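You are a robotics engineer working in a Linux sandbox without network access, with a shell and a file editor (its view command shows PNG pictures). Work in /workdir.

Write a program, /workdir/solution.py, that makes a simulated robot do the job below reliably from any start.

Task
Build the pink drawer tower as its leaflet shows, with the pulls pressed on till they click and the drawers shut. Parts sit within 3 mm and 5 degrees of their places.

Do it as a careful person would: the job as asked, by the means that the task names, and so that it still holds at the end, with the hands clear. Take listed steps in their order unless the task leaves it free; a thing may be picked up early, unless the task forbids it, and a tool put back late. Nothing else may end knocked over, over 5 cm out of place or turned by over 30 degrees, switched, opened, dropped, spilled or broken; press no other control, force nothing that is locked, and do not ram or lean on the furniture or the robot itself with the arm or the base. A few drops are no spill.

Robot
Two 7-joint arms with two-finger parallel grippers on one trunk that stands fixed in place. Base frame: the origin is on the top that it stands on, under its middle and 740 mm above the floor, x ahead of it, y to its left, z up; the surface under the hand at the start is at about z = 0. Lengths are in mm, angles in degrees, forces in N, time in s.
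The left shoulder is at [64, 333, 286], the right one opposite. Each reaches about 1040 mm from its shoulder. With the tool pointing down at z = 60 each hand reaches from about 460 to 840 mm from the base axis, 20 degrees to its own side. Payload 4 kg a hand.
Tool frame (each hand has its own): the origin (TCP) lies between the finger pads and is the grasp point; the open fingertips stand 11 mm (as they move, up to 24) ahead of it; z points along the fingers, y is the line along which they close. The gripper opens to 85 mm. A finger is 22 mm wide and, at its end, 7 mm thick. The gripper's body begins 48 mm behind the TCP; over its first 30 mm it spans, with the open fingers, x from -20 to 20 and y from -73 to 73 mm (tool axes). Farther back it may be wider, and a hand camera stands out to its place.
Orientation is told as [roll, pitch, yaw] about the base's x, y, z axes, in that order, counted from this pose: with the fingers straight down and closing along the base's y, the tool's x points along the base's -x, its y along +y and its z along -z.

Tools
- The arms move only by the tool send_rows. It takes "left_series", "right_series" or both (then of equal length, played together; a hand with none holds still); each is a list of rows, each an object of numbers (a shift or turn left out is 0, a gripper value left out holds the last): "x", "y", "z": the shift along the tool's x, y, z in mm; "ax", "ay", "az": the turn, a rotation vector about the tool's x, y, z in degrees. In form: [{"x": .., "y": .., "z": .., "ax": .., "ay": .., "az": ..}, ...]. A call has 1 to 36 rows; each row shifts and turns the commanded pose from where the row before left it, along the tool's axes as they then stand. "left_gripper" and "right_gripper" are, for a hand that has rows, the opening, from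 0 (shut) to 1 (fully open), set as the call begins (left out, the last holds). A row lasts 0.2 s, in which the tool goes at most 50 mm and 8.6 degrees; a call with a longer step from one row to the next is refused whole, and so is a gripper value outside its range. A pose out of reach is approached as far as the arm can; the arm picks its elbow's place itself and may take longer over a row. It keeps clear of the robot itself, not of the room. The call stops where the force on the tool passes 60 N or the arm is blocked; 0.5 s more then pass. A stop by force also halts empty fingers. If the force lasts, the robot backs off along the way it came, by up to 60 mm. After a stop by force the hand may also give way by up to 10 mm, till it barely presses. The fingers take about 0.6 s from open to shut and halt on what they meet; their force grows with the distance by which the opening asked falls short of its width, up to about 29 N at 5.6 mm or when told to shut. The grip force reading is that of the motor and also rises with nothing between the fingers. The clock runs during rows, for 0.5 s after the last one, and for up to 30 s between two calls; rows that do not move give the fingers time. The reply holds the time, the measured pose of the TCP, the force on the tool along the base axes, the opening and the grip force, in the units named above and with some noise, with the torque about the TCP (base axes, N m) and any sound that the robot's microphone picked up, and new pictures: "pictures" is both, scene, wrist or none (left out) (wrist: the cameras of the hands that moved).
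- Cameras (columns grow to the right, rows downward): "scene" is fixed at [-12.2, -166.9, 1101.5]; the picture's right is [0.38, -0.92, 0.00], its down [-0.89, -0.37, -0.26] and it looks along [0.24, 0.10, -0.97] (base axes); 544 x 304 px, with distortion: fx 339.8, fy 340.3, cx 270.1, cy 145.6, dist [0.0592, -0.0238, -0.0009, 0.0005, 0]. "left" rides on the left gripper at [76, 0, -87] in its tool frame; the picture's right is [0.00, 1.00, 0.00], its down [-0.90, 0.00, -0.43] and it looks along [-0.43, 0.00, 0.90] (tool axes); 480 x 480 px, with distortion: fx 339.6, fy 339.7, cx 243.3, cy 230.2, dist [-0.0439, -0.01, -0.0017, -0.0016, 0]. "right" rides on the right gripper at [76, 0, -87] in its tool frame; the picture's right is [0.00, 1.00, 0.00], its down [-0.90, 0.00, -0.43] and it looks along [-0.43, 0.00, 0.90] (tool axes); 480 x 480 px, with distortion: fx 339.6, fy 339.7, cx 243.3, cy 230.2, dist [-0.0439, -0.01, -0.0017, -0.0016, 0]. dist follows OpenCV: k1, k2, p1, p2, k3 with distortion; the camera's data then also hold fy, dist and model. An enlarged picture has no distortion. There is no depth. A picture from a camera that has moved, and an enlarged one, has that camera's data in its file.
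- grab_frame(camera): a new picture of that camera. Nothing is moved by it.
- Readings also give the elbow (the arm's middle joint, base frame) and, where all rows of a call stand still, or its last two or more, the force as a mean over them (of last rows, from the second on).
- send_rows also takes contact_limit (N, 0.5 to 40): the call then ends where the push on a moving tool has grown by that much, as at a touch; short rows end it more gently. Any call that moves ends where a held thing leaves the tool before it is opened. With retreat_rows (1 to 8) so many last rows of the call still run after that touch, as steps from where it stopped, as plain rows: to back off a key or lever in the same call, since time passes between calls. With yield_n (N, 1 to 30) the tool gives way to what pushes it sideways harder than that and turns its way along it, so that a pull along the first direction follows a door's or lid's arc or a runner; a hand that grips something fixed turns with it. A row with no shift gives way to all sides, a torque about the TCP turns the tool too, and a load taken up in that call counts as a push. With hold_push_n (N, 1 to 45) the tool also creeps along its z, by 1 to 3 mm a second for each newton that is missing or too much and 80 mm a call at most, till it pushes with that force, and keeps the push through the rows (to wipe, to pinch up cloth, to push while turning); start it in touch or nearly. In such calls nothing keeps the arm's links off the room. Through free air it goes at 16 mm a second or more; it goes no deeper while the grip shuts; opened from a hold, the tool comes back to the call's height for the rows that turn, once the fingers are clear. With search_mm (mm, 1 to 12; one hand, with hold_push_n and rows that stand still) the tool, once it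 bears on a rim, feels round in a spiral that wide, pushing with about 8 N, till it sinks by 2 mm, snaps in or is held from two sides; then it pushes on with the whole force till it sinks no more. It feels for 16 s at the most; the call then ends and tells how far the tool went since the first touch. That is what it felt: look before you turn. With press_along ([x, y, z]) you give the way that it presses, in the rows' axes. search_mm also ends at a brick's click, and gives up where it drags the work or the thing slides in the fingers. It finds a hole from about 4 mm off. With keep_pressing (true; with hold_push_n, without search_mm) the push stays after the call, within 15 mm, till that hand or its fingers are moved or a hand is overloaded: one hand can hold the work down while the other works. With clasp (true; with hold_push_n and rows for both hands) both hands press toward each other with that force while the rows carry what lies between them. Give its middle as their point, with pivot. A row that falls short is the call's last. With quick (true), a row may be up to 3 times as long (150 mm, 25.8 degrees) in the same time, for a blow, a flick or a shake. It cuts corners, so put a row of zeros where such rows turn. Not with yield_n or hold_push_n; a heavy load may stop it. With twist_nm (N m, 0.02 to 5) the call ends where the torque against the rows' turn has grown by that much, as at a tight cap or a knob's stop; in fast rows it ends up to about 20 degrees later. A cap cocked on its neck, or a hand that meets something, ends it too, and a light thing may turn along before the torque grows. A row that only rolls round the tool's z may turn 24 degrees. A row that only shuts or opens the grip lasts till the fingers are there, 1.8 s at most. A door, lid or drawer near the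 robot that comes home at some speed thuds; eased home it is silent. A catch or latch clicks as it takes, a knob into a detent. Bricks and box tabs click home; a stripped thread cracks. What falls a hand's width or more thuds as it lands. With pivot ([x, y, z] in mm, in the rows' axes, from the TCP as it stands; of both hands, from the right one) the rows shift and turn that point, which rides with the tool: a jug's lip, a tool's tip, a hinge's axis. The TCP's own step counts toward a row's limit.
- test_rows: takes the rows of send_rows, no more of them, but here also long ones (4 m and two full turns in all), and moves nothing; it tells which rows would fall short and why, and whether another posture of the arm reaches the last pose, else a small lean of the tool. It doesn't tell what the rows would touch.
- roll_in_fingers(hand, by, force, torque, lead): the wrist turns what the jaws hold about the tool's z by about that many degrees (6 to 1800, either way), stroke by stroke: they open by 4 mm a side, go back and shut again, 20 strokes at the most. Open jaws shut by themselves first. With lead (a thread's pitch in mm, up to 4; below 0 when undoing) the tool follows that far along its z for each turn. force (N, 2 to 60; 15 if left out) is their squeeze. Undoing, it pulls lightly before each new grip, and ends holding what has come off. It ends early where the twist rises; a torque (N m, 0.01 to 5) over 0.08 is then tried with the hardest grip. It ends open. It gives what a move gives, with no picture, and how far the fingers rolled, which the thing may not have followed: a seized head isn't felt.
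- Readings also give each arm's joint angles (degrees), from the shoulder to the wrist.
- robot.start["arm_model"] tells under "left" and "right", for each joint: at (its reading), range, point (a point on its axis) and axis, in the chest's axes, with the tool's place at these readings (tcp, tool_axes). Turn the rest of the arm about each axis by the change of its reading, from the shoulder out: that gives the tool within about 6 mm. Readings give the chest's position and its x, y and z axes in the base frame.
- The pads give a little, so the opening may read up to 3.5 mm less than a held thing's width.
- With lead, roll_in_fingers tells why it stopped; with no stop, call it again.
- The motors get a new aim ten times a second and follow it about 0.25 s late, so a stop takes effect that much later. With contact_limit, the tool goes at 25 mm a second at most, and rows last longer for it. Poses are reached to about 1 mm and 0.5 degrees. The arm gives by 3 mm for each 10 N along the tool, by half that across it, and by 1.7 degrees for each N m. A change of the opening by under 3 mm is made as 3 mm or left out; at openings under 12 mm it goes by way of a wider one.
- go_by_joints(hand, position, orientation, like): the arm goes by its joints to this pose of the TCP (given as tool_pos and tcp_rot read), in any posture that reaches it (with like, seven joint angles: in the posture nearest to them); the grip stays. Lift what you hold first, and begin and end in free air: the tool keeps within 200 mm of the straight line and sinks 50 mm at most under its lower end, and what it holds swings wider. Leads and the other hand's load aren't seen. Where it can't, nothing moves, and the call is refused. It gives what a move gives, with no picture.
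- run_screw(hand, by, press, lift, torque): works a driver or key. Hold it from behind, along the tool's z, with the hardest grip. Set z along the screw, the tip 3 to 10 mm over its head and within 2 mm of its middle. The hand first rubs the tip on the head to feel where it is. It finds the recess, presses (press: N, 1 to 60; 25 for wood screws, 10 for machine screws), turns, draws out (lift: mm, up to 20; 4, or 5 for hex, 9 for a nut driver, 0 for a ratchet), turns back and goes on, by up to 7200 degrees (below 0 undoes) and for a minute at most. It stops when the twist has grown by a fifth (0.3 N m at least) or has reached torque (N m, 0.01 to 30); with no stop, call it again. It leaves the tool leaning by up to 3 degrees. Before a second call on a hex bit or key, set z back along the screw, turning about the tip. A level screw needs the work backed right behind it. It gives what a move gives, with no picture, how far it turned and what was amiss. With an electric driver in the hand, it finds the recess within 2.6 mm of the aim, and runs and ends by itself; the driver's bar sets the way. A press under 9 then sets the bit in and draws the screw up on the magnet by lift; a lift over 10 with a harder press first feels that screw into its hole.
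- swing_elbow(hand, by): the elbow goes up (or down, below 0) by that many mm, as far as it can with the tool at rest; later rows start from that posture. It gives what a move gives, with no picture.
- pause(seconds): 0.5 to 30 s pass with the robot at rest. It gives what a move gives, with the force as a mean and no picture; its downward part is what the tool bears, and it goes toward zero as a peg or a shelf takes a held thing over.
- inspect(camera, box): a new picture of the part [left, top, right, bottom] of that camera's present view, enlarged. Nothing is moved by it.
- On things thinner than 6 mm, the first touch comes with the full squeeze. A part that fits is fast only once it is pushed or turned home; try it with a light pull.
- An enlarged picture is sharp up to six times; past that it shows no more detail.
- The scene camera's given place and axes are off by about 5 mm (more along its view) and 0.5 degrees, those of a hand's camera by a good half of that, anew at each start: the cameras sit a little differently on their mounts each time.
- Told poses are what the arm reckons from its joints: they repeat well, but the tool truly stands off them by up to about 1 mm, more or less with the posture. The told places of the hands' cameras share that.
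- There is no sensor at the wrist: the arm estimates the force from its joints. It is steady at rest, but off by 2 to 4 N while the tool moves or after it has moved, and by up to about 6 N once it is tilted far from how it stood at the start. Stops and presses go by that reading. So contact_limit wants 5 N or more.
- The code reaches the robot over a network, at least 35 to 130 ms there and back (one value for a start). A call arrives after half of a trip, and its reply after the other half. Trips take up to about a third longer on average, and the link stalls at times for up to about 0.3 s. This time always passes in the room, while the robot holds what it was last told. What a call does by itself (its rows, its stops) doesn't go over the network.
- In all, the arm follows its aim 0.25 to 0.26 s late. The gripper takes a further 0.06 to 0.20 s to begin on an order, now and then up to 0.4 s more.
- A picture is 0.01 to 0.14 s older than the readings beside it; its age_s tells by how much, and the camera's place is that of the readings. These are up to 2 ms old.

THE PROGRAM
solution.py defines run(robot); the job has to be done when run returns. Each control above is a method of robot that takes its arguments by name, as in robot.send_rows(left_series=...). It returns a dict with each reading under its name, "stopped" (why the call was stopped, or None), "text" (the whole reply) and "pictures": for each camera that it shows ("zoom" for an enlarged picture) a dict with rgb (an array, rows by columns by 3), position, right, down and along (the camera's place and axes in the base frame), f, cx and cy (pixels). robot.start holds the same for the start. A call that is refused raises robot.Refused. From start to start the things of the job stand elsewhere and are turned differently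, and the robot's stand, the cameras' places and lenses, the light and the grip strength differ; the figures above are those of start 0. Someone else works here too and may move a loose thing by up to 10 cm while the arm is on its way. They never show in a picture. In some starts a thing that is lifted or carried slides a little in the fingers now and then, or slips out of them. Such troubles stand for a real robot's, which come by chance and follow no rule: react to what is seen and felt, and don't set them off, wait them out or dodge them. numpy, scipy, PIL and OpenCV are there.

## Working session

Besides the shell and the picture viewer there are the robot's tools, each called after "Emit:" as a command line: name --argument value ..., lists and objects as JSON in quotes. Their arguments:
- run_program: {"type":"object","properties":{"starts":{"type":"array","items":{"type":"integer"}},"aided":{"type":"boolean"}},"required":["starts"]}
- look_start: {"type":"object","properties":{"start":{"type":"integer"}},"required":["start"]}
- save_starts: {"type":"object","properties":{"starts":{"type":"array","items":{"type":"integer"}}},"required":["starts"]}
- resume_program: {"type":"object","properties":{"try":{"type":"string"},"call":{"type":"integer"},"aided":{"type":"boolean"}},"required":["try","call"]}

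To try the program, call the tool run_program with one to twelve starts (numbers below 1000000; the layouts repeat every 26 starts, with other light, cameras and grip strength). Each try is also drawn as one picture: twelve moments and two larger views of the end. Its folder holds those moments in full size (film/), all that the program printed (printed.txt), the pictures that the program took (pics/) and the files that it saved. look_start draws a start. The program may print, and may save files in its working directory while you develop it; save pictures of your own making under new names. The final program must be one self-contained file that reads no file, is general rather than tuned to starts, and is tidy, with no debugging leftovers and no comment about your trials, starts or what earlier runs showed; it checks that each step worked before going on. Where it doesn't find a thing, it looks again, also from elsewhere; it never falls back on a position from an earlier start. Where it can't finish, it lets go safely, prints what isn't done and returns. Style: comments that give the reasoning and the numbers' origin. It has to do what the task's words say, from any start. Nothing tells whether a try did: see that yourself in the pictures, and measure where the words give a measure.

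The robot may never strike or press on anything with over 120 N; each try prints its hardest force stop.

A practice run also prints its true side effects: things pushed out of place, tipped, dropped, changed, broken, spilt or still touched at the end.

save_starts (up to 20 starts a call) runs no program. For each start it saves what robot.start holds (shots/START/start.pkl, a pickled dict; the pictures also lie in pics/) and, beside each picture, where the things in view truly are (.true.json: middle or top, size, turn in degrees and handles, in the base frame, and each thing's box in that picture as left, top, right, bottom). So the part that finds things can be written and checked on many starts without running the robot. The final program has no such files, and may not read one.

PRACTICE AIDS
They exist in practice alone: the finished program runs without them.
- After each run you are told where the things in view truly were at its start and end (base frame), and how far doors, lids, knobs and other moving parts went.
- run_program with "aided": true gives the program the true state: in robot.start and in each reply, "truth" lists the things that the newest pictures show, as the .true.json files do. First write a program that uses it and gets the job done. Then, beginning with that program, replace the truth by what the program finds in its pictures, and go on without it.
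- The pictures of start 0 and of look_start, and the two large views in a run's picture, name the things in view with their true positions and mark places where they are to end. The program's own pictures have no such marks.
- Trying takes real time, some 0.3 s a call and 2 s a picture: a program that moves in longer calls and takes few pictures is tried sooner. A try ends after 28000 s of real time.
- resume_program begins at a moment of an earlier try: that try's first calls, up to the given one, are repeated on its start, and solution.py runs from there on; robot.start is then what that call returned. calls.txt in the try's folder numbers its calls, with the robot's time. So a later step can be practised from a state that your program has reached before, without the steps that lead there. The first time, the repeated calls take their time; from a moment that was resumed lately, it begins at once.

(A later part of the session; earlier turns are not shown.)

```bash
cd /workdir && cat src/45_find.py src/52_hunt.py
```

```text
# ------------------------------------------------------------------ finding the parts

KIT = dict(base=1, wall=6, drawer=3, pull=3, divider=3, shelf=2, top=1, cup=1)


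def lying(kind, rotation):
    """The pose of a part that is turned so and touches the table."""
    return shift(z=-apply(rotation, SHAPES[kind].hull)[:, 2].min()) @ rotation


# The ways in which the parts lie about. Walls stand in a rack 8 mm high and dividers in slots 4 mm above the table.
# A pull leans on its stem (30 degrees follow from its sizes) or stands on its flat back.
RESTS = {kind: [np.eye(4)] for kind in SHAPES}
RESTS.update(wall=[shift(z=8)], divider=[shift(z=4)], pull=[lying('pull', turn(X, a)) for a in (30.4, -90)])

# The ways in which a part can be laid on the bare table to be taken anew.
STOPS = {**RESTS, 'wall': [np.eye(4)], 'divider': [np.eye(4)]}

# More such ways, for a part that has fallen over and takes two quarter turns to set upright.
# Stood on its stem, a pull falls forward.
HALFWAYS = dict(wall=[(Y, 90), (Y, -90)], drawer=[(X, -90)], pull=[(X, 0), (X, 90)], cup=[(X, 90)])

# All ways in which a part may lie after a fall.
FALLS = dict(wall=[(Z, 0), (Y, 90), (Y, -90)], divider=[(Z, 0), (X, 90), (X, -90)], cup=[(X, 90), (X, 180)],
             drawer=[(Y, 90), (Y, -90), (X, -90), (X, 180)], pull=[(X, 180), (Y, 90), (Y, -90), (X, 90)])
ALL_RESTS = {kind: RESTS[kind] + [lying(kind, turn(*way)) for way in FALLS.get(kind, [])] for kind in SHAPES}


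class Part:
    def __init__(self, kind, pose):
        self.kind, self.shape, self.pose = kind, SHAPES[kind], pose
        self.seat = None  # where it is built in
        self.lost = False  # whether its pose is only a guess
        self.match = 0.0  # the share of its edges that the search for it found

    @property
    def members(self):
        return [(self.shape, np.eye(4))]

    @property
    def solid(self):
        return self.pose, self.shape.boxes

    @property
    def middle(self):
        return apply(self.pose, self.shape.middle)

    @property
    def top(self):
        return apply(self.pose, self.shape.hull)[:, 2].max()

    @property
    def bottom(self):
        return apply(self.pose, self.shape.hull)[:, 2].min()

    def lies(self, rests):
        """Whether it lies in one of these ways, and so on no other part."""
        return any(np.all(abs(self.pose[2] - rest[2]) < [0.03, 0.03, 0.03, 1.5]) for rest in rests[self.kind])

    def overlaps(self, other):
        """Whether the two fill the same space, as two readings of one thing do."""
        return any(np.mean(box_distance(apply(inv(b.pose) @ a.pose, a.shape.edges[::3, :3]), b.shape.bounds[None]) < -0.5) > 0.1
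                   for a, b in ((self, other), (other, self))) or norm(self.middle - other.middle) < 10


def as_it_lies(part):
    """The part's pose, turned as it is, with its middle over the origin and touching the table."""
    return shift(*-part.middle[:2], -part.bottom) @ part.pose


def members_of(parts, pose):
    """Parts that move as one, with their places in the frame `pose`."""
    return [(part.shape, inv(pose) @ part.pose) for part in parts]


def steepness(picture, points):
    """The cosine of the angle between the view and the vertical."""
    return unit(picture.pose[:3, 3] - points)[..., 2]


def best_views(pictures, part, count):
    """The pictures that show the part most fully and most steeply."""
    points = apply(part.pose, part.shape.edges[::5, :3])
    worth = np.array([p.shows(points)[1].mean() ** 3 * steepness(p, part.middle) ** 2 for p in pictures])
    return [pictures[k] for k in np.argsort(-worth)[:count] if worth[k] > 0.2]


def plan_view(pictures, colour, level, corner, cells, cell):
    """A map of a colour at some height, rows along y; the steeper a view, the more it counts."""
    total, weight = np.zeros((2, cells[1], cells[0]), np.float32)
    for picture in pictures:
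        uv, shown = picture.ground(level, corner, cells, cell)
        total += shown * cv2.remap(picture.colour(colour), uv, None, cv2.INTER_LINEAR)
        weight += shown
    return total / np.maximum(weight, 1e-3)


def stencil(kind, pose, cell):
    """The part seen from above, counting for it, in a border of 6 mm that counts against it."""
    shape = SHAPES[kind]
    half = int(norm(apply(pose, shape.edges[:, :3])[:, :2]).max() / cell) + 5
    mask = np.zeros((2 * half + 1,) * 2, np.uint8)
    for box in apply(pose, corners(shape.boxes)):
        fill(mask, box[:, :2] / cell + half, 1)
    border = cv2.dilate(mask, disc(6 / cell)) - mask
    return np.float32(mask / mask.sum() - border / border.sum())


def hunches(kind, rest, pictures, low, high, cell=2.0):
    """Poses between the corners low and high at which the kind's colour has its outline, the likeliest first."""
    shape = SHAPES[kind]
    level = np.percentile(apply(rest, shape.edges[:, :3])[:, 2], 60)
    view = plan_view(pictures, shape.colour, level, low, np.int32((high - low) / cell), cell)
    yaws = np.arange(0, 180, 6) if shape.radius > 35 else [0]
    best, which = np.full(view.shape, -1, np.float32), np.zeros(view.shape)
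    for yaw in yaws:
        score = cv2.filter2D(view, -1, stencil(kind, turn(Z, yaw) @ rest, cell), borderType=cv2.BORDER_CONSTANT)
        which[score > best], best = yaw, np.maximum(best, score)
    rows, cols = np.nonzero((best > 0.22) & (best >= ndimage.maximum_filter(best, int(40 / cell))))
    return [flat(low[0] + cell * c, low[1] + cell * r, 0, which[r, c]) @ rest
            for r, c in sorted(zip(rows, cols), key=lambda rc: -best[rc])[:KIT[kind] + 4]]


def levelled(part, rest):
    """The part's pose tipped into a way of resting, with its middle over the same spot."""
    level = turn(Z, yaw_of(part.pose @ inv(rest))) @ rest
    return shift(*(part.middle - apply(level, part.shape.middle))[:2]) @ level


def settled(part, floor=0.0):
    """The pose of the part in the nearest way of resting on the table or on a `floor` over it, unless it leans on something."""
    pose, middle = part.pose, part.shape.middle
    if part.kind == 'pull' and pose[2, 2] > 0.95 and part.bottom < 3:  # it can't stand on its stem
        return levelled(part, RESTS['pull'][0])
    if part.kind == 'cup' and abs(pose[2, 2]) < 0.98:  # a cup may be rolled at will, so its x is made level
        pose = pose @ turn(Z, np.degrees(np.arctan2(-pose[2, 0], pose[2, 1])))
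    rests = [shift(z=z) @ rest for rest in ALL_RESTS[part.kind] for z in (0, floor)]
    for rest in sorted(rests, key=lambda r: abs(apply(r, middle)[2] - part.middle[2])):
        if rest[2, :3] @ pose[2, :3] > np.cos(np.radians(6)) and abs(apply(rest, middle)[2] - part.middle[2]) < 4:
            return levelled(Part(part.kind, pose), rest)
    return shift(z=-part.bottom * (part.bottom < 3)) @ pose


def fit_resting(part, pictures, others=(), reach=6.0, angle=4.0, play=(0.05, 0.05), count=1):
    """Fits a part that has kept its way of lying, but for the `play` in its height and its tilt."""
    step, prior = max(1.5, reach / 8), settled(part)
    spans = {0: (reach, step), 1: (reach, step)}
    if play[0] > 2:
        spans[2] = (2 * play[0], play[0] / 2)
    if part.kind != 'cup' or abs(prior[2, 2]) < 0.98:
        spans[5] = (angle, max(70 / part.shape.radius, angle / 12))
    axes = shift(*apply(prior, part.shape.middle))
    return best_fit(part.members, prior, pictures, (20, 20, play[0], play[1], play[1], 20), others, axes, spans, count)


def turnings(part):
    """The part's pose turned in all ways that look alike from above."""
    upright = part.pose[2, 2] > 0.98 and part.kind != 'pull'
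    pivot, ends = (part.pose[:3, 3], [0]) if upright else (part.middle, [0, 180])
    yaws = dict(wall=ends, divider=[0], cup=ends, pull=range(0, 360, 45)).get(part.kind, range(0, 360, 90))
    return [Part(part.kind, shift(*pivot) @ turn(Z, yaw) @ shift(*-pivot) @ part.pose) for yaw in yaws]


def right_way_up(pose, pictures):
    """The pose of a fallen divider, turned over if need be. Only its lower corners tell, which are cut off:
    in a picture they fall 1.7 mm short of a true corner, while the upper ones lose 0.7 mm to the blur."""
    u, v = np.meshgrid(*[np.arange(-5, 3, 0.15)] * 2)
    cut_on_top = 0.0
    for picture, end, side in itertools.product(pictures, (-1, 1), (-1, 1)):
        uv, shown = picture.shows(apply(pose, np.stack([end * (34.5 + u), 0 * u, 12.5 + side * (12.5 + v)], -1)))
        blue = sample(picture.tints()[1], uv)
        on = blue < min(0.5 * np.median(blue[:10, :10]), -0.1)
        if shown.all() and on[:10, :10].all() and not on[-1, -1]:
            cut_on_top += side * np.clip(u[on].max() + v[on].max() - (u + v)[on].max() - 1.2, -0.5, 0.5)
    log('    NOTE cut', round(cut_on_top, 2))  # dev
    return pose @ shift(z=25) @ turn(X, 180) if cut_on_top > 0 else pose


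def wood_around(part, picture):
    """How much of what surrounds the part in a picture is wood. The leaflets' prints of parts are surrounded by paper."""
    uv, shown = picture.shows(np.c_[circle(*part.middle[:2], part.shape.radius + 10, 48), np.zeros(48)])
    return sample(picture.colour('board'), uv[shown]).mean() if shown.any() else 0.0


def confirm(part, pictures, doubt):
    """Moves a hunch onto the part and gives the merit of that; 0 if the pictures don't bear it out."""
    views, angle = best_views(pictures, part, 3), 24 if part.kind == 'pull' else 4
    if not views or np.mean([wood_around(part, view) for view in views]) < 0.25:
        return 0
    fits = [max((fit_resting(p, views[:1], reach=6 + part.shape.radius / 8, angle=angle) for p in turnings(part)), key=merit)]
    if fits[0].match < 0.33:
        return 0
    part.pose = fits[0].pose
    # The cameras' mounts may be off, so each picture gets a fit of its own. A print on a leaflet
    # stands higher than the table, so that the views disagree on its place.
    fits += [fit_resting(part, [view], reach=doubt) for view in views[1:]]
    agree = [norm(apply(f.pose, part.shape.middle) - part.middle) < doubt + 2 for f in fits]
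    part.match = np.mean(np.multiply(agree, [f.match for f in fits]))
    return np.mean(np.multiply(agree, [merit(f) for f in fits])) if part.match > 0.3 else 0


def search(kinds, pictures, known, doubt=6.0, rests=RESTS):
    """Parts of these kinds that the pictures show besides the known ones, no more than the kit has."""
    spots = np.array([p.on_level(p.size * [0.5, 0.35], 0)[:2] for p in pictures])
    low, high = np.maximum(spots.min(0) - 220, [-40, -1000]), spots.max(0) + 220
    guesses = [Part(kind, pose) for kind in kinds for rest in rests[kind] for pose in hunches(kind, rest, pictures, low, high)]
    guesses = [(confirm(part, pictures, doubt), part) for part in guesses if not any(map(part.overlaps, known))]
    found = []
    for worth, part in sorted(guesses, key=lambda g: -g[0]):
        wanted = sum(p.kind == part.kind for p in known + found) < KIT[part.kind]
        if worth > 0 and wanted and not any(map(part.overlaps, known + found)):
            found.append(part)
    return found


def find_board(dividers, pictures):
    """The board has the table's colour, so it is looked for by its edges, round the dividers that stand in it."""
    middle = np.mean([d.pose[:3, 3] for d in dividers], axis=0)
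    boards = [Part('board', flat(*middle[:2], 0, yaw_of(dividers[0].pose) + yaw)) for yaw in (0, 180)]
    fits = [fit_resting(board, best_views(pictures, board, 3), [d.solid for d in dividers]) for board in boards]
    return Part('board', max(fits, key=merit).pose)


# ------------------------------------------------------------------ parts that have fallen


COMPASS = np.float32(circle(0, 0, 1, 12))


class Traces:
    """What one picture shows of a part that may lie anyhow: its colour, and patches and edges that belong to nothing known."""

    def __init__(self, world, part, picture):
        self.picture, colour, known = picture, part.shape.colour, world.known([part])
        coloured = cv2.morphologyEx(np.uint8(picture.colour(colour) > 0.3), cv2.MORPH_OPEN, disc(1))
        taken, lines = world.relief.covers(picture), np.zeros_like(coloured)
        for other in (p for p in known if picture.within(picture.project(p.middle), -100) and p.kind in KIT):
            if other.shape.colour == colour:
                for box in apply(other.pose, corners(other.shape.boxes + [[-1.5], [1.5]])):
                    fill(taken, picture.project(box), 1)
                neighbours = [p.solid for p in known if 0 < norm(p.middle - other.middle) < 100]
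                o = Outline(other.members, other.pose, picture, neighbours)
                for uv, scale in zip(np.int32(o.uv + 0.5), o.scale):
                    cv2.circle(lines, uv, int(1.5 * scale + 1), 1, -1)
        shown = np.uint8(picture.open_view())
        self.patches = cv2.morphologyEx(coloured & shown & (1 - taken), cv2.MORPH_OPEN, disc(1))
        edges = np.uint8(picture.edges()[0] > 0.3) & cv2.dilate(coloured, disc(2)) & shown & (1 - lines)
        self.far = [cv2.distanceTransform(1 - mask, cv2.DIST_L2, 3) for mask in (coloured | (1 - shown), self.patches, edges)]
        self.claimed, self.scale = np.float32(lines), picture.f[0] / norm(part.middle - picture.pose[:3, 3])
        self.radius = part.shape.radius * self.scale
        self.nearest = cv2.distanceTransformWithLabels(1 - self.patches, cv2.DIST_L2, 3)[1]  # the number of the nearest patch
        self.extents = np.full((self.nearest.max() + 1, len(COMPASS)), -1e4)
        np.maximum.at(self.extents, self.nearest[self.patches > 0], np.argwhere(self.patches)[:, ::-1] @ COMPASS.T)

    def uncovered(self, uv):
        """For each cloud of pixels: by what share of the part's radius its patch stands out past it, on the average."""
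        col, row = np.int32(np.clip(uv.mean(-2), 0, self.picture.size - 1)).T
        return np.clip((self.extents[self.nearest[row, col]] - (uv @ COMPASS.T).max(-2)) / self.radius - 0.03, 0, 0.15).mean(-1)

    def gain(self, reach):
        """For each pixel: what speaks for a point of the part's edges lying there, give or take `reach` mm."""
        colour, patch, edge = (np.minimum(far / max(reach * self.scale, 2), 1) for far in self.far)
        return np.pad((2 - patch - edge - 2 * colour)[1:-1, 1:-1], 1)


def stray_poses(part, traces, gap, doubt):
    """The few poses, turned any way and about `doubt` mm from where the part was thought to be, that best account for its traces.
    Many random poses are tried, and the better ones are jiggled in ever smaller steps."""
    shape, dice, radius = part.shape, np.random.default_rng(0), part.shape.radius
    lengths = np.cumsum(shape.edges[:, 14])
    points = np.float32(shape.edges[np.searchsorted(lengths, np.linspace(0, 0.99, 70) * lengths[-1]), :3])

    def worth(poses, gains):
        cloud = points @ poses[:, :3, :3].transpose(0, 2, 1) + poses[:, None, :3, 3]
        total = -0.3 * gap(poses)
        for trace, gain in zip(traces, gains):
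            uv = trace.picture.project(cloud)
            spread = (uv - uv.mean(1, keepdims=True)) / trace.radius
            # The more of a patch it fills, the better.
            size = np.linalg.det(spread.transpose(0, 2, 1) @ spread / len(points)).clip(0) ** 0.25
            total = total + (sample(gain, uv).mean(1) + 0.8 * size - 9 * trace.uncovered(uv)) / len(traces)
        return total

    def jiggled(poses, mm, degrees):
        step = np.tile(np.eye(4), (len(poses), 1, 1))
        step[:, :3, :3] = Rotation.from_rotvec(degrees * dice.normal(size=(len(poses), 3)), degrees=True).as_matrix()
        step[:, :3, 3] = mm * dice.normal(size=(len(poses), 3))
        return poses @ shift(*shape.middle) @ step @ shift(*-shape.middle)

    # Each pose puts some point of the part on a spot at which all pictures show a patch.
    # Half of them lie about level on one of their six faces.
    spots = part.middle + dice.normal(size=(200000, 3)) * (0.6 * doubt + 0.4 * radius)
    spots[:, 2] = 180 * dice.uniform(0, 1, len(spots)) ** 2  # the finished tower is 180 mm high
    odds = 1e-4 + np.prod([0.02 + sample(np.float32(t.patches), t.picture.project(spots)) for t in traces], axis=0)
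    count = 40000
    yaws = Rotation.from_rotvec(dice.uniform(0, 2 * np.pi, (count, 1)) * Z)
    poses = np.tile(np.eye(4), (count, 1, 1))
    poses[:, :3, :3] = (yaws * Rotation.create_group('O')[dice.integers(24, size=count)]).as_matrix()
    poses = jiggled(poses, 0, dice.choice([4, 25], (count, 1)))
    poses[:, :3, 3] = dice.choice(spots, count, p=odds / odds.sum())
    poses[:, :3, 3] -= (poses[:, :3, :3] @ dice.choice(points, count)[..., None])[..., 0]
    for share, keep in ((0.2, 1200), (0.1, 600), (0.05, 300)):
        gains = [t.gain(share * radius) for t in traces]
        worths = np.concatenate([worth(some, gains) for some in np.array_split(poses, len(poses) // 2000 + 1)])
        poses, worths = poses[np.argsort(-worths)[:keep]], -np.sort(-worths)[:keep]
        for _ in range(14400 // keep):
            size = share * dice.uniform(0, 0.6, (keep, 1))
            trials = jiggled(poses, size * radius, np.degrees(size))
            values = worth(trials, gains)
            poses[values > worths], worths = trials[values > worths], np.maximum(values, worths)
    kept = []
    for pose in poses[np.argsort(-worths)]:
        if len(kept) < 12 and all(tree.query(apply(pose, shape.hull))[0].max() > 0.1 * radius + 1 for _, tree in kept):
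            kept.append((tidy(pose), spatial.cKDTree(apply(pose, shape.edges[:, :3]))))
    return [pose for pose, _ in kept]


def fit_any(world, part, pictures, doubt, guesses=()):
    """The best fit to a part that may lie any way. Turned round or over it looks much the same, so those ways are tried too,
    and so are all plain ways of lying on the table. The right way up is favoured a little."""
    shape, others = part.shape, world.solids([part])
    traces = {picture: Traces(world, part, picture) for picture in pictures}
    terrain = Terrain(others, part.middle, 3 * doubt + 2 * shape.radius, 2.0)
    reach, middle = 3 + shape.radius / 15, shift(*shape.core)

    def gap(poses):
        """0 for a part that rests on something, up to 1 for one that hovers and up to 2 for one that is sunk into it."""
        over, under = (terrain.headroom(poses, shape.hull[::2], margin) for margin in (2, -2))
        return ramp(over, 2, 20) + 2 * ramp(under, -3, -11)

    def fit_from(pose):
        fit = best_fit(part.members, pose, pictures, (5, 5, 5, 10, 10, 10), others, shift(*(pose @ middle)[:3, 3]),
                       {k: (reach, reach / 3) for k in range(3)}, 1)
        # An edge of a known part is no sign of this one, but the two may lie side by side.
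        claimed = sum(sample(traces[o.picture].claimed, uv) @ w for o, uv, w in fit.pairs)
        loss = fit.match * max(claimed / (1e-6 + sum(w.sum() for *_, w in fit.pairs)) - 0.15, 0)
        fit.old = loss  # dev
        fit.match, fit.merit = fit.match - loss, fit.merit - fit.seen * loss
        return fit

    def worth(fit):
        bare = np.mean([trace.uncovered(picture.project(apply(fit.pose, shape.hull))) for picture, trace in traces.items()])
        fit.bare = bare  # dev
        return fit.merit + abs(fit.merit) * (0.15 * fit.pose[2, 2] - 0.5 * gap(fit.pose)[0] - 6 * bare)

    def best(poses):
        return max(map(fit_from, poses), key=worth)

    found = Part(part.kind, best(stray_poses(part, traces.values(), gap, doubt) + list(guesses)).pose)
    turned = [found.pose @ middle @ turn(Z, yaw) @ turn(X, flip) @ inv(middle) for yaw in range(0, 360, 90) for flip in (0, 180)]
    lying_ways = [way for rest in ALL_RESTS[part.kind] for way in turnings(Part(part.kind, levelled(found, rest)))]
    plain = sorted((fit_resting(way, pictures, others, 8, 24) for way in lying_ways), key=merit)
    return best(turned + [fit.pose for fit in plain[-3:]])
```

```bash
cd /workdir && cat src/65_survey.py src/90_dev.py
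```

```text
# ------------------------------------------------------------------ the first look round


def look_at(arm, points):
    """A picture of these points, enlarged if they fill only part of the view."""
    view = arm.foresee(arm.pose)
    uv = view.project(points)
    least = max(40, 40 * view.f[0] / norm(points.mean(0) - view.pose[:3, 3]))  # over 6 pixels to the mm, bevels blur the edges
    middle, half = (uv.min(0) + uv.max(0)) / 2, max(np.ptp(uv, axis=0).max() / 2 + 10, least)
    if half > 170:
        return arm.snap()
    middle = np.clip(middle, half, arm.sample.size - half - 1)
    return arm.snap(np.r_[middle - half, middle + half])


def around(part, margin=12.0):
    return apply(part.pose, corners(part.shape.bounds + np.outer([-1, 1], [margin, margin, 0])))


class Scout:
    """Finds the parts and keeps track of them."""

    PITCH, HEIGHT = 170.0, 420.0  # pictures from this height and this far apart show each spot steeply about three times

    def __init__(self, pilot):
        self.pilot, self.world, self.rig = pilot, pilot.world, pilot.rig
        self.nodes = np.array([(x, y, 0) for x in 140 + self.PITCH * np.arange(4) for y in self.PITCH * np.arange(-5, 6)])

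    def tour(self, nodes):
        """Pictures of these spots, each arm taking those on its side."""
        pictures = []
        for arm in sorted(self.rig.arms, key=lambda a: a in self.pilot.parked):
            mine = [n for n in nodes if (n[1] > 0) == (arm.chain.shoulder[1] > 0)]
            while mine:
                node = mine.pop(int(np.argmin([norm(n - arm.aim[:3, 3]) for n in mine])))
                if self.world.relief.near_table(node):
                    looker = self.pilot.view([arm], node, self.HEIGHT)
                    looker = looker or self.pilot.view([self.rig.other(arm)], node, self.HEIGHT)
                    if looker:
                        pictures.append(looker.snap())
                        self.world.relief.carve(pictures[-1], self.world.parts)
        return pictures

    def missing(self):
        return [kind for kind in KIT if sum(p.kind == kind for p in self.world.parts) < KIT[kind]]

    def survey(self):
        """Looks round the hands' first places, then round each part found, and farther out while any is missing."""
        world, start = self.world, self.rig.robot.start
        hints, reach, todo = np.array([arm.pose[:3, 3] * [1, 1, 0] for arm in self.rig.arms]), 260, self.nodes
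        overviews = [Picture(start['pictures']['scene'])]
        self.pilot.unfold()
        overviews.append(Picture(self.rig.robot.grab_frame(camera='scene')['pictures']['scene']))
        pictures = [arm.snap() for arm in self.rig.arms]
        for picture in overviews + pictures:
            world.relief.carve(picture, [], 2)
        calibrated = False
        while reach < 700:
            near = norm(todo[:, None] - hints).min(1) < reach
            fresh, todo = self.tour(todo[near]), todo[~near]
            pictures += fresh
            if fresh and not calibrated:
                calibrated = self.calibrate_both(pictures)
            if fresh and calibrated:
                # A part that was first seen at the edge of a picture is measured again from the better views.
                world.parts = [p for p in world.parts if confirm(p, pictures, 6.0) and p.match > 0.5]
                world.parts += search(self.missing(), pictures, world.parts)
                log('found', collections.Counter(p.kind for p in world.parts))  # dev
            if not fresh and not self.missing():
                break
            hints = np.array([p.middle * [1, 1, 0] for p in world.parts] or hints)
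            reach = 150 if fresh else reach + self.PITCH
        for part in world.parts:
            part.pose = fit_resting(part, best_views(pictures, part, 3), world.solids([part])).pose
        world.relief = Relief(self.rig)
        for picture in overviews:
            world.relief.carve(picture, [], 5)
        self.add_holders(pictures)
        for picture in pictures:
            world.relief.carve(picture, [p for p in world.parts if p.kind != 'rack'])
        for part in world.parts:
            world.relief.clear_under(part)
        log_world(world)  # dev

    def add_holders(self, pictures):
        """Notes the wooden rack under each wall that stands in one, and the board round the dividers."""
        world = self.world
        walls, dividers = ([p for p in world.loose if p.kind == kind and np.allclose(p.pose[2], RESTS[kind][0][2], atol=0.7)]
                           for kind in ('wall', 'divider'))
        racks = [Part('rack', flat(*p.pose[:2, 3], 0, yaw_of(p.pose))) for p in walls]
        noted = [p.middle for p in world.parts if p.kind == 'rack']
        world.parts += [rack for rack in racks if all(norm(rack.middle - middle) >= 4 for middle in noted)]
        boards = [p.solid for p in world.parts if p.kind == 'board']
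        if any(all(box_distance(apply(inv(pose), d.pose[None, :3, 3]), boxes) > 0 for pose, boxes in boards) for d in dividers):
            world.parts.append(find_board(dividers, pictures))

    def calibrate_both(self, pictures):
        """Calibrates the hands' cameras on the plates that the pictures show; till then two views may differ by 12 mm."""
        plates = search(['base', 'shelf', 'top'], pictures, [], doubt=14.0)
        if not (plates and all(self.calibrate(arm, plates) for arm in self.rig.arms)):
            return False
        for picture in pictures:
            picture.mount = picture.arm.mount
        return True

    def calibrate(self, arm, plates):
        """Finds how the camera really sits on the hand, from views of one plate with the hand turned four ways."""
        for plate in sorted(plates, key=lambda p: abs(arm.chain.polar(p.pose)[1] - 430) + abs(p.pose[0, 3] - 320))[:3]:
            pictures, poses = [], []
            while len(poses) < 4 and self.pilot.view([arm], plate.middle, 230, unlike=poses):
                poses.append(arm.pose)
                pictures.append(look_at(arm, around(plate, 15)))
            ways = [[fit_resting(p, [picture], reach=12, play=(6, 0.5), count=2) for picture in pictures]
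                    for p in turnings(plate)[::2]]
            fits = [f for f in max(ways, key=lambda way: sum(map(merit, way))) if f.match > 0.45]
            log('calibrate', arm.name, plate.kind, [round(sum(map(merit, t))) for t in ways], [round(float(f.match), 2) for f in fits])  # dev
            if len(fits) >= 3:
                mount, plate.pose = fit_mount(fits)
                for picture in pictures:
                    picture.mount = mount
                proof = fit_resting(plate, pictures, reach=3, play=(0.3, 0.1))
                log('  mount', np.round(six_of(mount), 2), 'plate', np.round(six_of(plate.pose), 2), round(proof.match, 2))  # dev
                if proof.match > 0.5:
                    arm.mount = mount
                    return True
        return False


import time, pickle, traceback
_T0, _LOG, _N = time.time(), [], [0, 0, 0.0]
np.set_printoptions(suppress=True, linewidth=200)

def tilt_of(T):
    return np.degrees(np.arccos(np.clip(T[2, 2], -1, 1)))

def log(*a):
    if not _LOG: _LOG.append(open('log.txt', 'w'))
    print(f'[{time.time() - _T0:4.0f} {_N[2]:5.0f}]', *a, file=_LOG[0], flush=True)

def log_call(rig, name, arguments):
    _N[0] += 1; r = rig.reply; _N[2] = r.get('t', 0)
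    if len(_N) == 3: _N.append(_N[2])
    if _N[2] - _N[3] > LIMIT: log('NOTE time limit'); raise SystemExit
    hand = arguments.get('hand') or ('left' if 'left_series' in arguments else 'right')
    opts = {k: (round(v, 2) if isinstance(v, float) else v) for k, v in arguments.items() if not k.endswith('series') and k not in ('hand', 'like', 'position', 'orientation')}
    extra = {k: v for k, v in r.items() if k not in ('text', 'pictures', 'stopped', 't') and not k.startswith(('left', 'right', 'chest', 'hardest', 'stops so'))}
    log('   .', name[:5], hand[0], len(arguments.get(hand + '_series', [])), opts or '', r[hand + '_tool_pos'], r[hand + '_tcp_rot'], 'lag', np.round((rig.arms[hand == 'right'].pose - rig.arms[hand == 'right'].aim)[:3, 3], 1), 'F', r[hand + '_force'], 'w', r[hand + '_gripper_width'],
        'q', np.round(r[hand + '_joint angles']).astype(int).tolist(), extra or '', ('STOP ' + r['stopped']) if r['stopped'] else '')
    known = ('t:', 'left_', 'right_', 'chest ')
    for line in r['text'].splitlines():
        if line.strip() and not any(k in line for k in ('joints allow', 'so far', 'row 1')) and not line.startswith(known) and line != r['stopped']: log('   TEXT', line[:300])

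def log_world(world):
    for p in world.parts: log('  part', p.kind, np.round(p.pose[:3, 3], 1), round(yaw_of(p.pose), 1), round(tilt_of(p.pose), 1), round(float(getattr(p, 'match', 0)), 2))
    h = world.terrain((400, 0), 700, 2.0).heights
    v = np.interp(h, [0, 12, 50, 100, 300, 2000], [0, 50, 110, 160, 225, 255]).astype(np.uint8)
    cv2.imwrite('terrain.png', cv2.applyColorMap(np.ascontiguousarray(v.T[::-1, ::-1]), cv2.COLORMAP_TURBO)[140:590])

def log_fit(name, *fits):
    _N[1] += 1
    ims = {}
    for fit in fits:
        for o, targets, w in fit.pairs:
            p = o.picture
            im = ims.setdefault(id(p), cv2.resize(p.rgb[:, :, ::-1], None, fx=1.5, fy=1.5, interpolation=cv2.INTER_CUBIC))
            trust = w / o.firmness
            for uv, t in zip(o.uv, trust):
                cv2.circle(im, tuple(np.round(((uv + .5) * 1.5 - .5) * 8).astype(int)), 7, (0, 255, 0) if t > 0.3 else (255, 80, 0), -1, cv2.LINE_AA, 3)
    for k, im in enumerate(ims.values()): cv2.imwrite(f'f{_N[1]:03d}_{name}{k}.jpg', im, [cv2.IMWRITE_JPEG_QUALITY, 88])
    members, prior, pictures, spread, others, axes, spans = fits[0].args
    kinds = {id(s): k for k, s in SHAPES.items()}
    pics = [(p.told, p.f, p.mount, p.blinds, p.arm.name) for p in pictures]
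    pickle.dump((_N[1], name, [(kinds[id(s)], T) for s, T in members], prior, pics, spread, list(others), axes, spans, fits[0].pose), open('fits.pkl', 'ab'))
    log(f'  fit f{_N[1]:03d} {name}', *[f'match {f.match:.2f} seen {f.seen:.0f} doubt {np.round(f.doubt, 2)}' for f in fits])

class Counted:
    """Counts the robot's calls, as calls.txt does."""
    def __init__(self, robot, start, n): self._r, self.start, self.n, self.Refused = robot, start, n, robot.Refused
    def __getattr__(self, name):
        def f(**k):
            self.n += 1
            return getattr(self._r, name)(**k)
        return f

def checkpoint(job):
    w, rig = job.world, job.rig
    state = dict(parts=[(p.kind, p.pose) for p in w.parts], seats=[p.seat and (p.seat.place, w.parts.index(p.seat.host), p.seat.entry, p.seat.step) for p in w.parts], tower=[w.parts.index(p) for p in w.tower], heights=w.relief.heights,
                 arms=[(a.mount, a.aim, a in job.pilot.parked) for a in rig.arms], n=rig.robot.n)
    pickle.dump(state, open(f'ck{len(w.tower):02d}.pkl', 'wb'))
    log(f'=== checkpoint {len(w.tower)} at call {rig.robot.n}')
    if len(w.tower) >= STOP_AT: raise SystemExit

def restore_seats(job, state):
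    w = job.world
    if 'seats' in state:
        for p, s in zip(w.parts, state['seats']): p.seat = s and Seat(s[0], w.parts[s[1]], *s[2:])
    else:
        tower = w.tower
        for step, p in enumerate(tower[1:]):
            w.tower = tower[:step + 1]
            p.seat = min(job.seats(step), key=lambda s: norm(s.miss(p.pose)[3:]))
        w.tower = tower

def mishap(job, plan):
    """Drops parts on purpose: DROPS maps a step to how far along the way to its seat."""
    step = job.open_steps()[0]
    if step in DROPS and plan.seat.host:
        share, arm = DROPS.pop(step), plan.arm
        goal = job.pilot.above(arm, plan.seat.goal @ plan.grip, 60)
        path = job.pilot.route(arm, goal, job.world.terrain())
        job.pilot.make_way(arm, path); job.pilot.parked.discard(arm)
        k = max(1, int(len(path) * share))
        job.pilot.follow(arm, path[:k])
        part, arm.held = arm.held, None
        log('    NOTE drop', part.kind, np.round(six_of(arm.pose @ arm.grasp)))
        arm.send(path[k:k + 4] or [arm.aim] * 3, opening_for(arm.width))
        part.pose, part.lost = arm.pose @ arm.grasp, True
        raise Setback('dropped on purpose')

def run(robot):
    if STATE:
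        import base64, zlib
        start, state = pickle.loads(zlib.decompress(base64.b64decode(STATE)))
        start = {**start, **{k: v for k, v in robot.start.items() if k != 'pictures'}}
        job = Job(Counted(robot, start, state['n'])); w = job.world
        w.parts = [Part(*p) for p in state['parts']]; w.tower = [w.parts[k] for k in state['tower']]; w.relief.heights = state['heights']
        restore_seats(job, state)
        for a, (mount, aim, parked) in zip(job.rig.arms, state['arms']):
            a.mount, a.aim, a.told_camera = mount, aim, start['told'][a.name]
            if parked: job.pilot.parked.add(a)
        if AT:
            job.rig.robot.n, job.pilot.parked = AT[0], set()
            for a in job.rig.arms: a.aim = a.pose
            low = min(job.rig.arms, key=lambda a: a.aim[2, 3])
            p = [p for p in w.loose if p.kind == AT[1]][AT[2] if len(AT) > 2 else 0]; p.pose, p.lost = shift(*low.aim[:3, 3]), True
    else:
        start = robot.start
        job = Job(Counted(robot, start, 0))
    small = {**start, 'pictures': {k: {**v, 'rgb': 0 * np.asarray(v['rgb'])} for k, v in start['pictures'].items()}, 'told': {a.name: a.told_camera for a in job.rig.arms}}
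    import zlib
    open('start.z', 'wb').write(zlib.compress(pickle.dumps(small)))
    try:
        if not STATE: job.prepare()
        job.build()
        job.retire()
        log('NOTE done')
    except SystemExit:
        pass
    except Exception:
        log(traceback.format_exc()); print(traceback.format_exc()[-500:])
```

```bash
cd /workdir && echo "pressed lines:"; grep -h " pressed " runs/0[23]*/log.txt | wc -l; grep " pressed " runs/0[23]*/log.txt | grep -v snap | cut -c1-150; echo; for d in runs/03[2678]*; do echo -n "$(basename $d):$(grep -c "'heard': '[^']*snap" $d/log.txt) "; done; echo; grep -h "Error" runs/0[23]*/log.txt | sort | uniq -c; grep -ho "'heard': '[^']*'" runs/0[23]*/log.txt | sort | uniq -c
```

```text
pressed lines:
35
runs/023_start53/log.txt:[ 511   909]     pressed [  0.5   0.4 -22.2] 
runs/027_start103/log.txt:[ 831   897]     pressed [  1.7   0.4 -21.2] 
runs/029_start173/log.txt:[1638  1703]     pressed [  1.1  -1.1 -21.2] 

032_start156:3 032_start160:3 032_start161:3 032_start163:3 032_start164:3 032_start167:3 036_start177:3 036_start179:3 036_start182:3 036_start183:2 036_start184:3 036_start185:3 037_start183:3 037_start186:3 037_start187:3 037_start188:3 037_start189:3 037_start190:3 038_start191:3 038_start192:3 038_start193:3 038_start194:3 038_start195:3 038_start196:3 
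      1 AttributeError: 'NoneType' object has no attribute 'shape'
    180 'heard': 'snap'
     37 'heard': 'thud'
```

```bash
cd /workdir && grep -l AttributeError runs/0[23]*/log.txt; grep -B12 AttributeError runs/0[23]*/log.txt | cut -c1-200 | tail -14; for r in 023_start53 027_start103 029_start173; do echo == $r; grep -c "'heard': 'snap" runs/$r/log.txt; grep -B14 -A22 "pressed .*\] $" runs/$r/log.txt | grep -v "lookout\|merits" | cut -c1-190 | grep "lowered\|pressed\|CHECK\|SETBACK\|snap\|PLAN\|riding\|drawer at\|contact"; done
```

```text
runs/024_start74/log.txt
runs/024_start74/log.txt-  File "solution.py", line 2455, in install
runs/024_start74/log.txt-    hands.put(plan.arm, plan.seat, PECKS[:4 * sum(p is plan for p in tried) - 3])
runs/024_start74/log.txt-    ~~~~~~~~~^^^^^^^^^^^^^^^^^^^^^^^^^^^^^^^^^^^^^^^^^^^^^^^^^^^^^^^^^^^^^^^^^^^^
runs/024_start74/log.txt-  File "solution.py", line 2244, in put
runs/024_start74/log.txt-    self.watch.sight(arm, seat)
runs/024_start74/log.txt-    ~~~~~~~~~~~~~~~~^^^^^^^^^^^
runs/024_start74/log.txt-  File "solution.py", line 2109, in sight
runs/024_start74/log.txt-    self.in_hand(arm)
runs/024_start74/log.txt-    ~~~~~~~~~~~~^^^^^
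runs/024_start74/log.txt-  File "solution.py", line 2031, in in_hand
runs/024_start74/log.txt-    picture = look_at(arm, apply(prior, corners(part.shape.bounds[None] + [[-10], [10]])[0]))
runs/024_start74/log.txt-                                                ^^^^^^^^^^
runs/024_start74/log.txt:AttributeError: 'NoneType' object has no attribute 'shape'
== 023_start53
0
[ 506   904]    . send_ l 5 {'contact_limit': 8.0} [261.1, -4.5, 97.5] [0.0, -0.2, -128.6] F [1.4, -0.8, -0.4] w 0.0 q [62, 28, 5, 114, -4, 38, -106]  
[ 511   909]     pressed [  0.5   0.4 -22.2] 
[ 519   913]     drawer at [-0.75 -0.77 50.61 -0.   -0.02  0.07]
[ 521   913]     CHECK pull [-2.19 -0.98 -0.67  0.03 -0.16 -0.19]
[ 531   930]     drawer at [-0.82 -0.15 50.26 -0.03 -0.02 -0.08]
[ 533   930]     CHECK pull [-0.2   0.81 -0.07 -0.05 -0.02 -0.33]
== 027_start103
0
[ 828   891]    . send_ r 5 {'contact_limit': 8.0} [402.7, 280.6, 54.0] [-0.3, -0.4, -0.4] lag [-0.2 -0.2 -0.5] F [1.1, 0.4, 3.3] w 0.0 q [57, 70, -17, 33, 17, 78, 113]  
[ 831   897]     pressed [  1.7   0.4 -21.2] 
[ 835   900]     drawer at [-0.21 -1.25  8.82 -0.01  0.04  0.03]
[ 837   900]     CHECK pull [-0.69  1.95 -0.68  0.05  0.01  0.39]
[ 841   907]     drawer at [-0.21 -1.14  8.71  0.02 -0.    0.04]
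[ 842   907]     CHECK pull [ 0.1  -1.2  -0.09  0.09  0.01 -0.03]
[ 848   919]     drawer at [-0.06 -0.81  8.65 -0.    0.03  0.03]
== 029_start173
3
[1630  1698]    . send_ l 5 {'contact_limit': 8.0} [257.3, -76.6, 138.2] [-0.1, -0.1, -44.1] lag [ 0.1 -0.1 -0.2] F [-0.3, 1.7, -1.3] w 0.0 q [55, 31, -13, 100, 9, 50, 152]  
[1638  1703]     pressed [  1.1  -1.1 -21.2] 
[1644  1706]     drawer at [ 0.06 -0.87 92.89 -0.02 -0.02 -0.12]
[1646  1706]     CHECK pull [-0.14 -0.15  0.06 -0.   -0.01 -0.01]
[1651  1717]     drawer at [ 0.18 -0.87 92.89  0.03 -0.02 -0.02]
[1653  1717]     CHECK pull [ 2.61 -2.61 -0.2   0.1   0.14 -0.03]
[1657  1725]     drawer at [ 0.27 -0.83 92.79  0.01  0.   -0.21]
```

```bash
cd /workdir && grep -B5 "SETBACK the fingers missed" runs/035_start172/log.txt | cut -c1-175 | sed 's/ q \[.*//' | head -48; grep -A12 "cost 19.17" runs/035_start172/log.txt >/dev/null; grep -A26 "cost 19.17" runs/035_start172/log.txt | grep "gripper\|contact" | cut -c1-175 | sed 's/ q \[.*//'
```

```text
[ 574  1377]    . send_ r 3  [474.0, -247.6, 87.8] [-6.5, -1.1, -53.6] lag [ 0.1  0.  -0.5] F [1.8, -1.4, 2.3] w 0.0
[ 575  1378]    . send_ r 2 {'right_gripper': 0.41} [473.5, -247.7, 88.1] [-6.5, -1.0, -53.9] lag [-0.4 -0.1 -0.2] F [1.9, -1.0, 1.4] w 34.7
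[ 576  1382]    . send_ r 2 {'contact_limit': 8.0} [472.0, -249.2, 27.0] [-6.5, -1.0, -53.9] lag [ 0.3  0.1 -0.3] F [-0.9, -0.2, 4.5] w 34.7
[ 577  1383]    . send_ r 4 {'right_gripper': 0.0} [471.8, -249.3, 27.5] [-6.5, -1.0, -53.9] lag [ 0.1 -0.   0.2] F [-1.6, 0.5, 3.7] w 0.0
[ 577  1385]    . send_ r 4 {'right_gripper': 0.41} [471.8, -249.3, 27.5] [-6.5, -1.0, -53.9] lag [ 0.1 -0.   0.2] F [-1.4, -0.1, 2.5] w 34.7
[ 577  1385] SETBACK the fingers missed the divider or have it askew
--
[ 602  1423]    . send_ r 2 {'right_gripper': 0.41} [467.0, -254.1, 59.5] [-6.5, 6.1, -49.3] lag [-0.1 -1.3 -0.6] F [0.6, 1.1, 2.3] w 34.7
[ 602  1424]    . send_ r 2  [466.8, -253.1, 60.5] [-6.5, 6.1, -48.8] lag [-0.4 -1.3 -0.1] F [0.2, -1.5, 2.6] w 34.7
[ 603  1426]    . send_ r 2 {'contact_limit': 8.0} [464.5, -254.7, 28.8] [-6.3, 6.6, -48.7] lag [-0.5 -1.1 -0.3] F [-0.9, 1.2, 3.4] w 34.7
[ 604  1428]    . send_ r 4 {'right_gripper': 0.0} [464.7, -254.7, 28.8] [-6.3, 6.6, -48.7] lag [-0.3 -1.1 -0.3] F [-1.1, 1.6, 3.4] w 0.0
[ 604  1429]    . send_ r 4 {'right_gripper': 0.41} [464.7, -254.7, 28.8] [-6.3, 6.6, -48.7] lag [-0.3 -1.1 -0.3] F [-1.1, 1.6, 3.4] w 34.7
[ 604  1429] SETBACK the fingers missed the divider or have it askew
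--
[ 645  1491]    . send_ l 2  [442.2, -257.0, 55.3] [3.5, -14.9, -43.5] lag [-0.3  0.3 -0.6] F [1.1, -0.1, 2.3] w 33.9
[ 645  1492]    . send_ l 2  [443.1, -257.1, 56.6] [3.5, -14.9, -43.5] lag [ 0.3 -0.   0.1] F [0.8, -0.1, 2.1] w 33.9
[ 646  1494]    . send_ l 2 {'contact_limit': 8.0} [443.8, -256.0, 28.1] [3.5, -14.9, -43.5] lag [-0.1  0.  -0. ] F [-1.3, 0.3, 1.4] w 33.9
[ 646  1495]    . send_ l 4 {'left_gripper': 0.0} [443.5, -255.6, 28.7] [3.5, -14.9, -44.0] lag [-0.4  0.4  0.6] F [-1.1, 1.3, 1.3] w 0.0
[ 647  1497]    . send_ l 4 {'left_gripper': 0.41} [443.5, -255.6, 28.6] [3.5, -14.9, -44.0] lag [-0.4  0.4  0.5] F [-1.2, 0.6, 1.4] w 34.7
[ 647  1497] SETBACK the fingers missed the divider or have it askew
--
[ 675  1540]    . send_ r 2  [453.1, -255.4, 29.1] [-3.4, 0.1, 133.4] lag [0.5 0.3 0.9] F [-0.9, -0.2, 2.8] w 34.7
[ 676  1541]    . send_ r 2  [452.3, -255.1, 27.5] [-3.3, 0.0, 133.4] lag [0.1 0.7 0. ] F [0.6, 0.2, 2.4] w 34.7
[ 676  1542]    . send_ r 2  [452.6, -255.4, 28.6] [-3.6, -0.3, 133.4] lag [0.2 0.8 0.6] F [0.9, -2.3, 2.7] w 34.7
[ 677  1544]    . send_ r 4 {'right_gripper': 0.0} [452.6, -255.4, 28.5] [-3.6, -0.3, 133.4] lag [0.2 0.8 0.5] F [0.8, -2.3, 2.7] w 0.0
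[ 677  1546]    . send_ r 4 {'right_gripper': 0.41} [452.6, -255.4, 28.5] [-3.6, -0.3, 133.4] lag [0.2 0.8 0.5] F [0.8, -2.3, 2.7] w 34.7
[ 677  1546] SETBACK the fingers missed the divider or have it askew
--
[ 698  1578]    . send_ l 2 {'contact_limit': 8.0} [454.8, -255.2, 27.9] [-3.5, 0.0, 138.4] lag [ 0.8 -0.3 -0.6] F [-2.4, 0.5, 1.4] w 34.7
[ 698  1579]    . send_ l 2  [454.5, -255.6, 29.4] [-3.5, 0.0, 137.8] lag [ 0.7 -0.2  0.3] F [-2.0, 0.7, 1.2] w 34.7
[ 698  1580]    . send_ l 2  [454.4, -255.6, 29.1] [-3.5, 0.0, 137.8] lag [ 0.5 -0.2  0.6] F [-2.1, 0.8, 1.2] w 34.7
[ 699  1581]    . send_ l 4 {'left_gripper': 0.0} [454.7, -256.3, 28.5] [-3.5, 0.0, 137.8] lag [ 0.8 -0.9 -0. ] F [-2.8, 1.5, 0.8] w 0.0
[ 700  1583]    . send_ l 4 {'left_gripper': 0.41} [454.7, -256.3, 28.5] [-3.5, 0.0, 137.8] lag [ 0.8 -0.9 -0. ] F [-2.8, 1.4, 0.9] w 34.7
[ 700  1583] SETBACK the fingers missed the divider or have it askew
--
[ 718  1614]    . send_ r 2 {'contact_limit': 8.0} [452.0, -254.6, 27.7] [3.3, 0.3, -46.3] lag [-1.   0.6 -1. ] F [0.5, -1.1, 2.3] w 34.7
[ 718  1614]    . send_ r 2  [453.2, -255.5, 28.8] [3.3, 0.3, -46.3] lag [-0.2  0.2 -0.4] F [0.4, -1.0, 2.7] w 34.7
[ 719  1616]    . send_ r 2  [453.1, -255.4, 28.7] [3.3, 0.3, -46.2] lag [ 0.2  0.  -0.1] F [0.4, -0.9, 2.7] w 34.7
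[ 719  1617]    . send_ r 4 {'right_gripper': 0.0} [452.1, -255.7, 28.4] [3.7, 0.0, -46.2] lag [-0.8 -0.3 -0.4] F [1.0, 1.4, 2.7] w 0.0
[ 720  1619]    . send_ r 4 {'right_gripper': 0.41} [452.1, -255.7, 28.4] [3.7, 0.0, -46.2] lag [-0.8 -0.3 -0.4] F [1.0, 1.4, 2.7] w 34.7
[ 720  1619] SETBACK the fingers missed the divider or have it askew
--
[ 739  1647]    . send_ r 2 {'contact_limit': 8.0} [452.3, -255.5, 27.6] [-3.6, 0.1, 133.5] lag [-0.4 -0.4 -0.9] F [2.1, -0.3, 3.8] w 34.7
[ 739  1648]    . send_ r 2  [452.8, -255.5, 28.9] [-3.3, -0.2, 133.0] lag [-0.2 -0.3 -0.1] F [0.5, 0.2, 3.1] w 34.7
[ 739  1649]    . send_ r 2  [452.6, -255.4, 28.0] [-3.7, 0.1, 133.6] lag [-0.4 -0.1 -0.4] F [0.9, 0.2, 3.0] w 34.7
[ 740  1650]    . send_ r 4 {'right_gripper': 0.0} [452.6, -255.5, 28.0] [-3.7, 0.1, 133.6] lag [-0.4 -0.2 -0.4] F [0.7, 0.5, 3.2] w 0.0
[ 740  1652]    . send_ r 4 {'right_gripper': 0.41} [452.6, -255.4, 27.9] [-3.7, 0.1, 133.6] lag [-0.4 -0.1 -0.5] F [0.7, -0.2, 3.1] w 34.7
[ 740  1652] SETBACK the fingers missed the divider or have it askew
[ 775  1703]    . send_ l 2 {'left_gripper': 0.41} [456.1, -253.5, 50.7] [0.0, -0.2, -44.5] lag [-0.2 -0.2  0.6] F [-1.0, -0.3, 1.0] w 34.7
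[ 776  1706]    . send_ l 2 {'contact_limit': 8.0} [456.3, -253.8, 24.8] [0.0, -0.2, -44.5] lag [-0.1 -0.7  0.2] F [-1.9, 0.0, 2.1] w 34.7
[ 776  1707]    . send_ l 3 {'contact_limit': 6.0} [456.5, -254.1, 23.2] [0.0, -0.2, -44.5] lag [ 0.1 -1.   3.6] F [-2.5, 0.5, 5.5] w 34.7
[ 777  1709]    . send_ l 4 {'left_gripper': 0.0} [457.3, -254.4, 24.1] [0.1, -0.3, -44.5] lag [ 0.9 -1.3  4.5] F [-1.1, 0.1, 6.0] w 24.9
[ 785  1719]    . send_ l 2 {'contact_limit': 8.0} [316.9, -198.8, 33.8] [0.0, 0.1, 75.3] lag [ 0.4 -0.5 -0.1] F [-2.9, 0.2, 1.3] w 24.9
[ 787  1723]    . send_ l 7 {'contact_limit': 8.0} [317.2, -198.9, 24.1] [0.4, -0.1, 75.8] lag [ 0.9 -1.  10.8] F [-0.9, 0.0, 1.5] w 24.9
[ 787  1724]    . send_ l 4 {'left_gripper': 0.41} [317.2, -198.8, 24.0] [0.2, 0.4, 75.8] lag [ 0.   0.1 -0.1] F [-1.8, 0.2, 1.0] w 34.7
```

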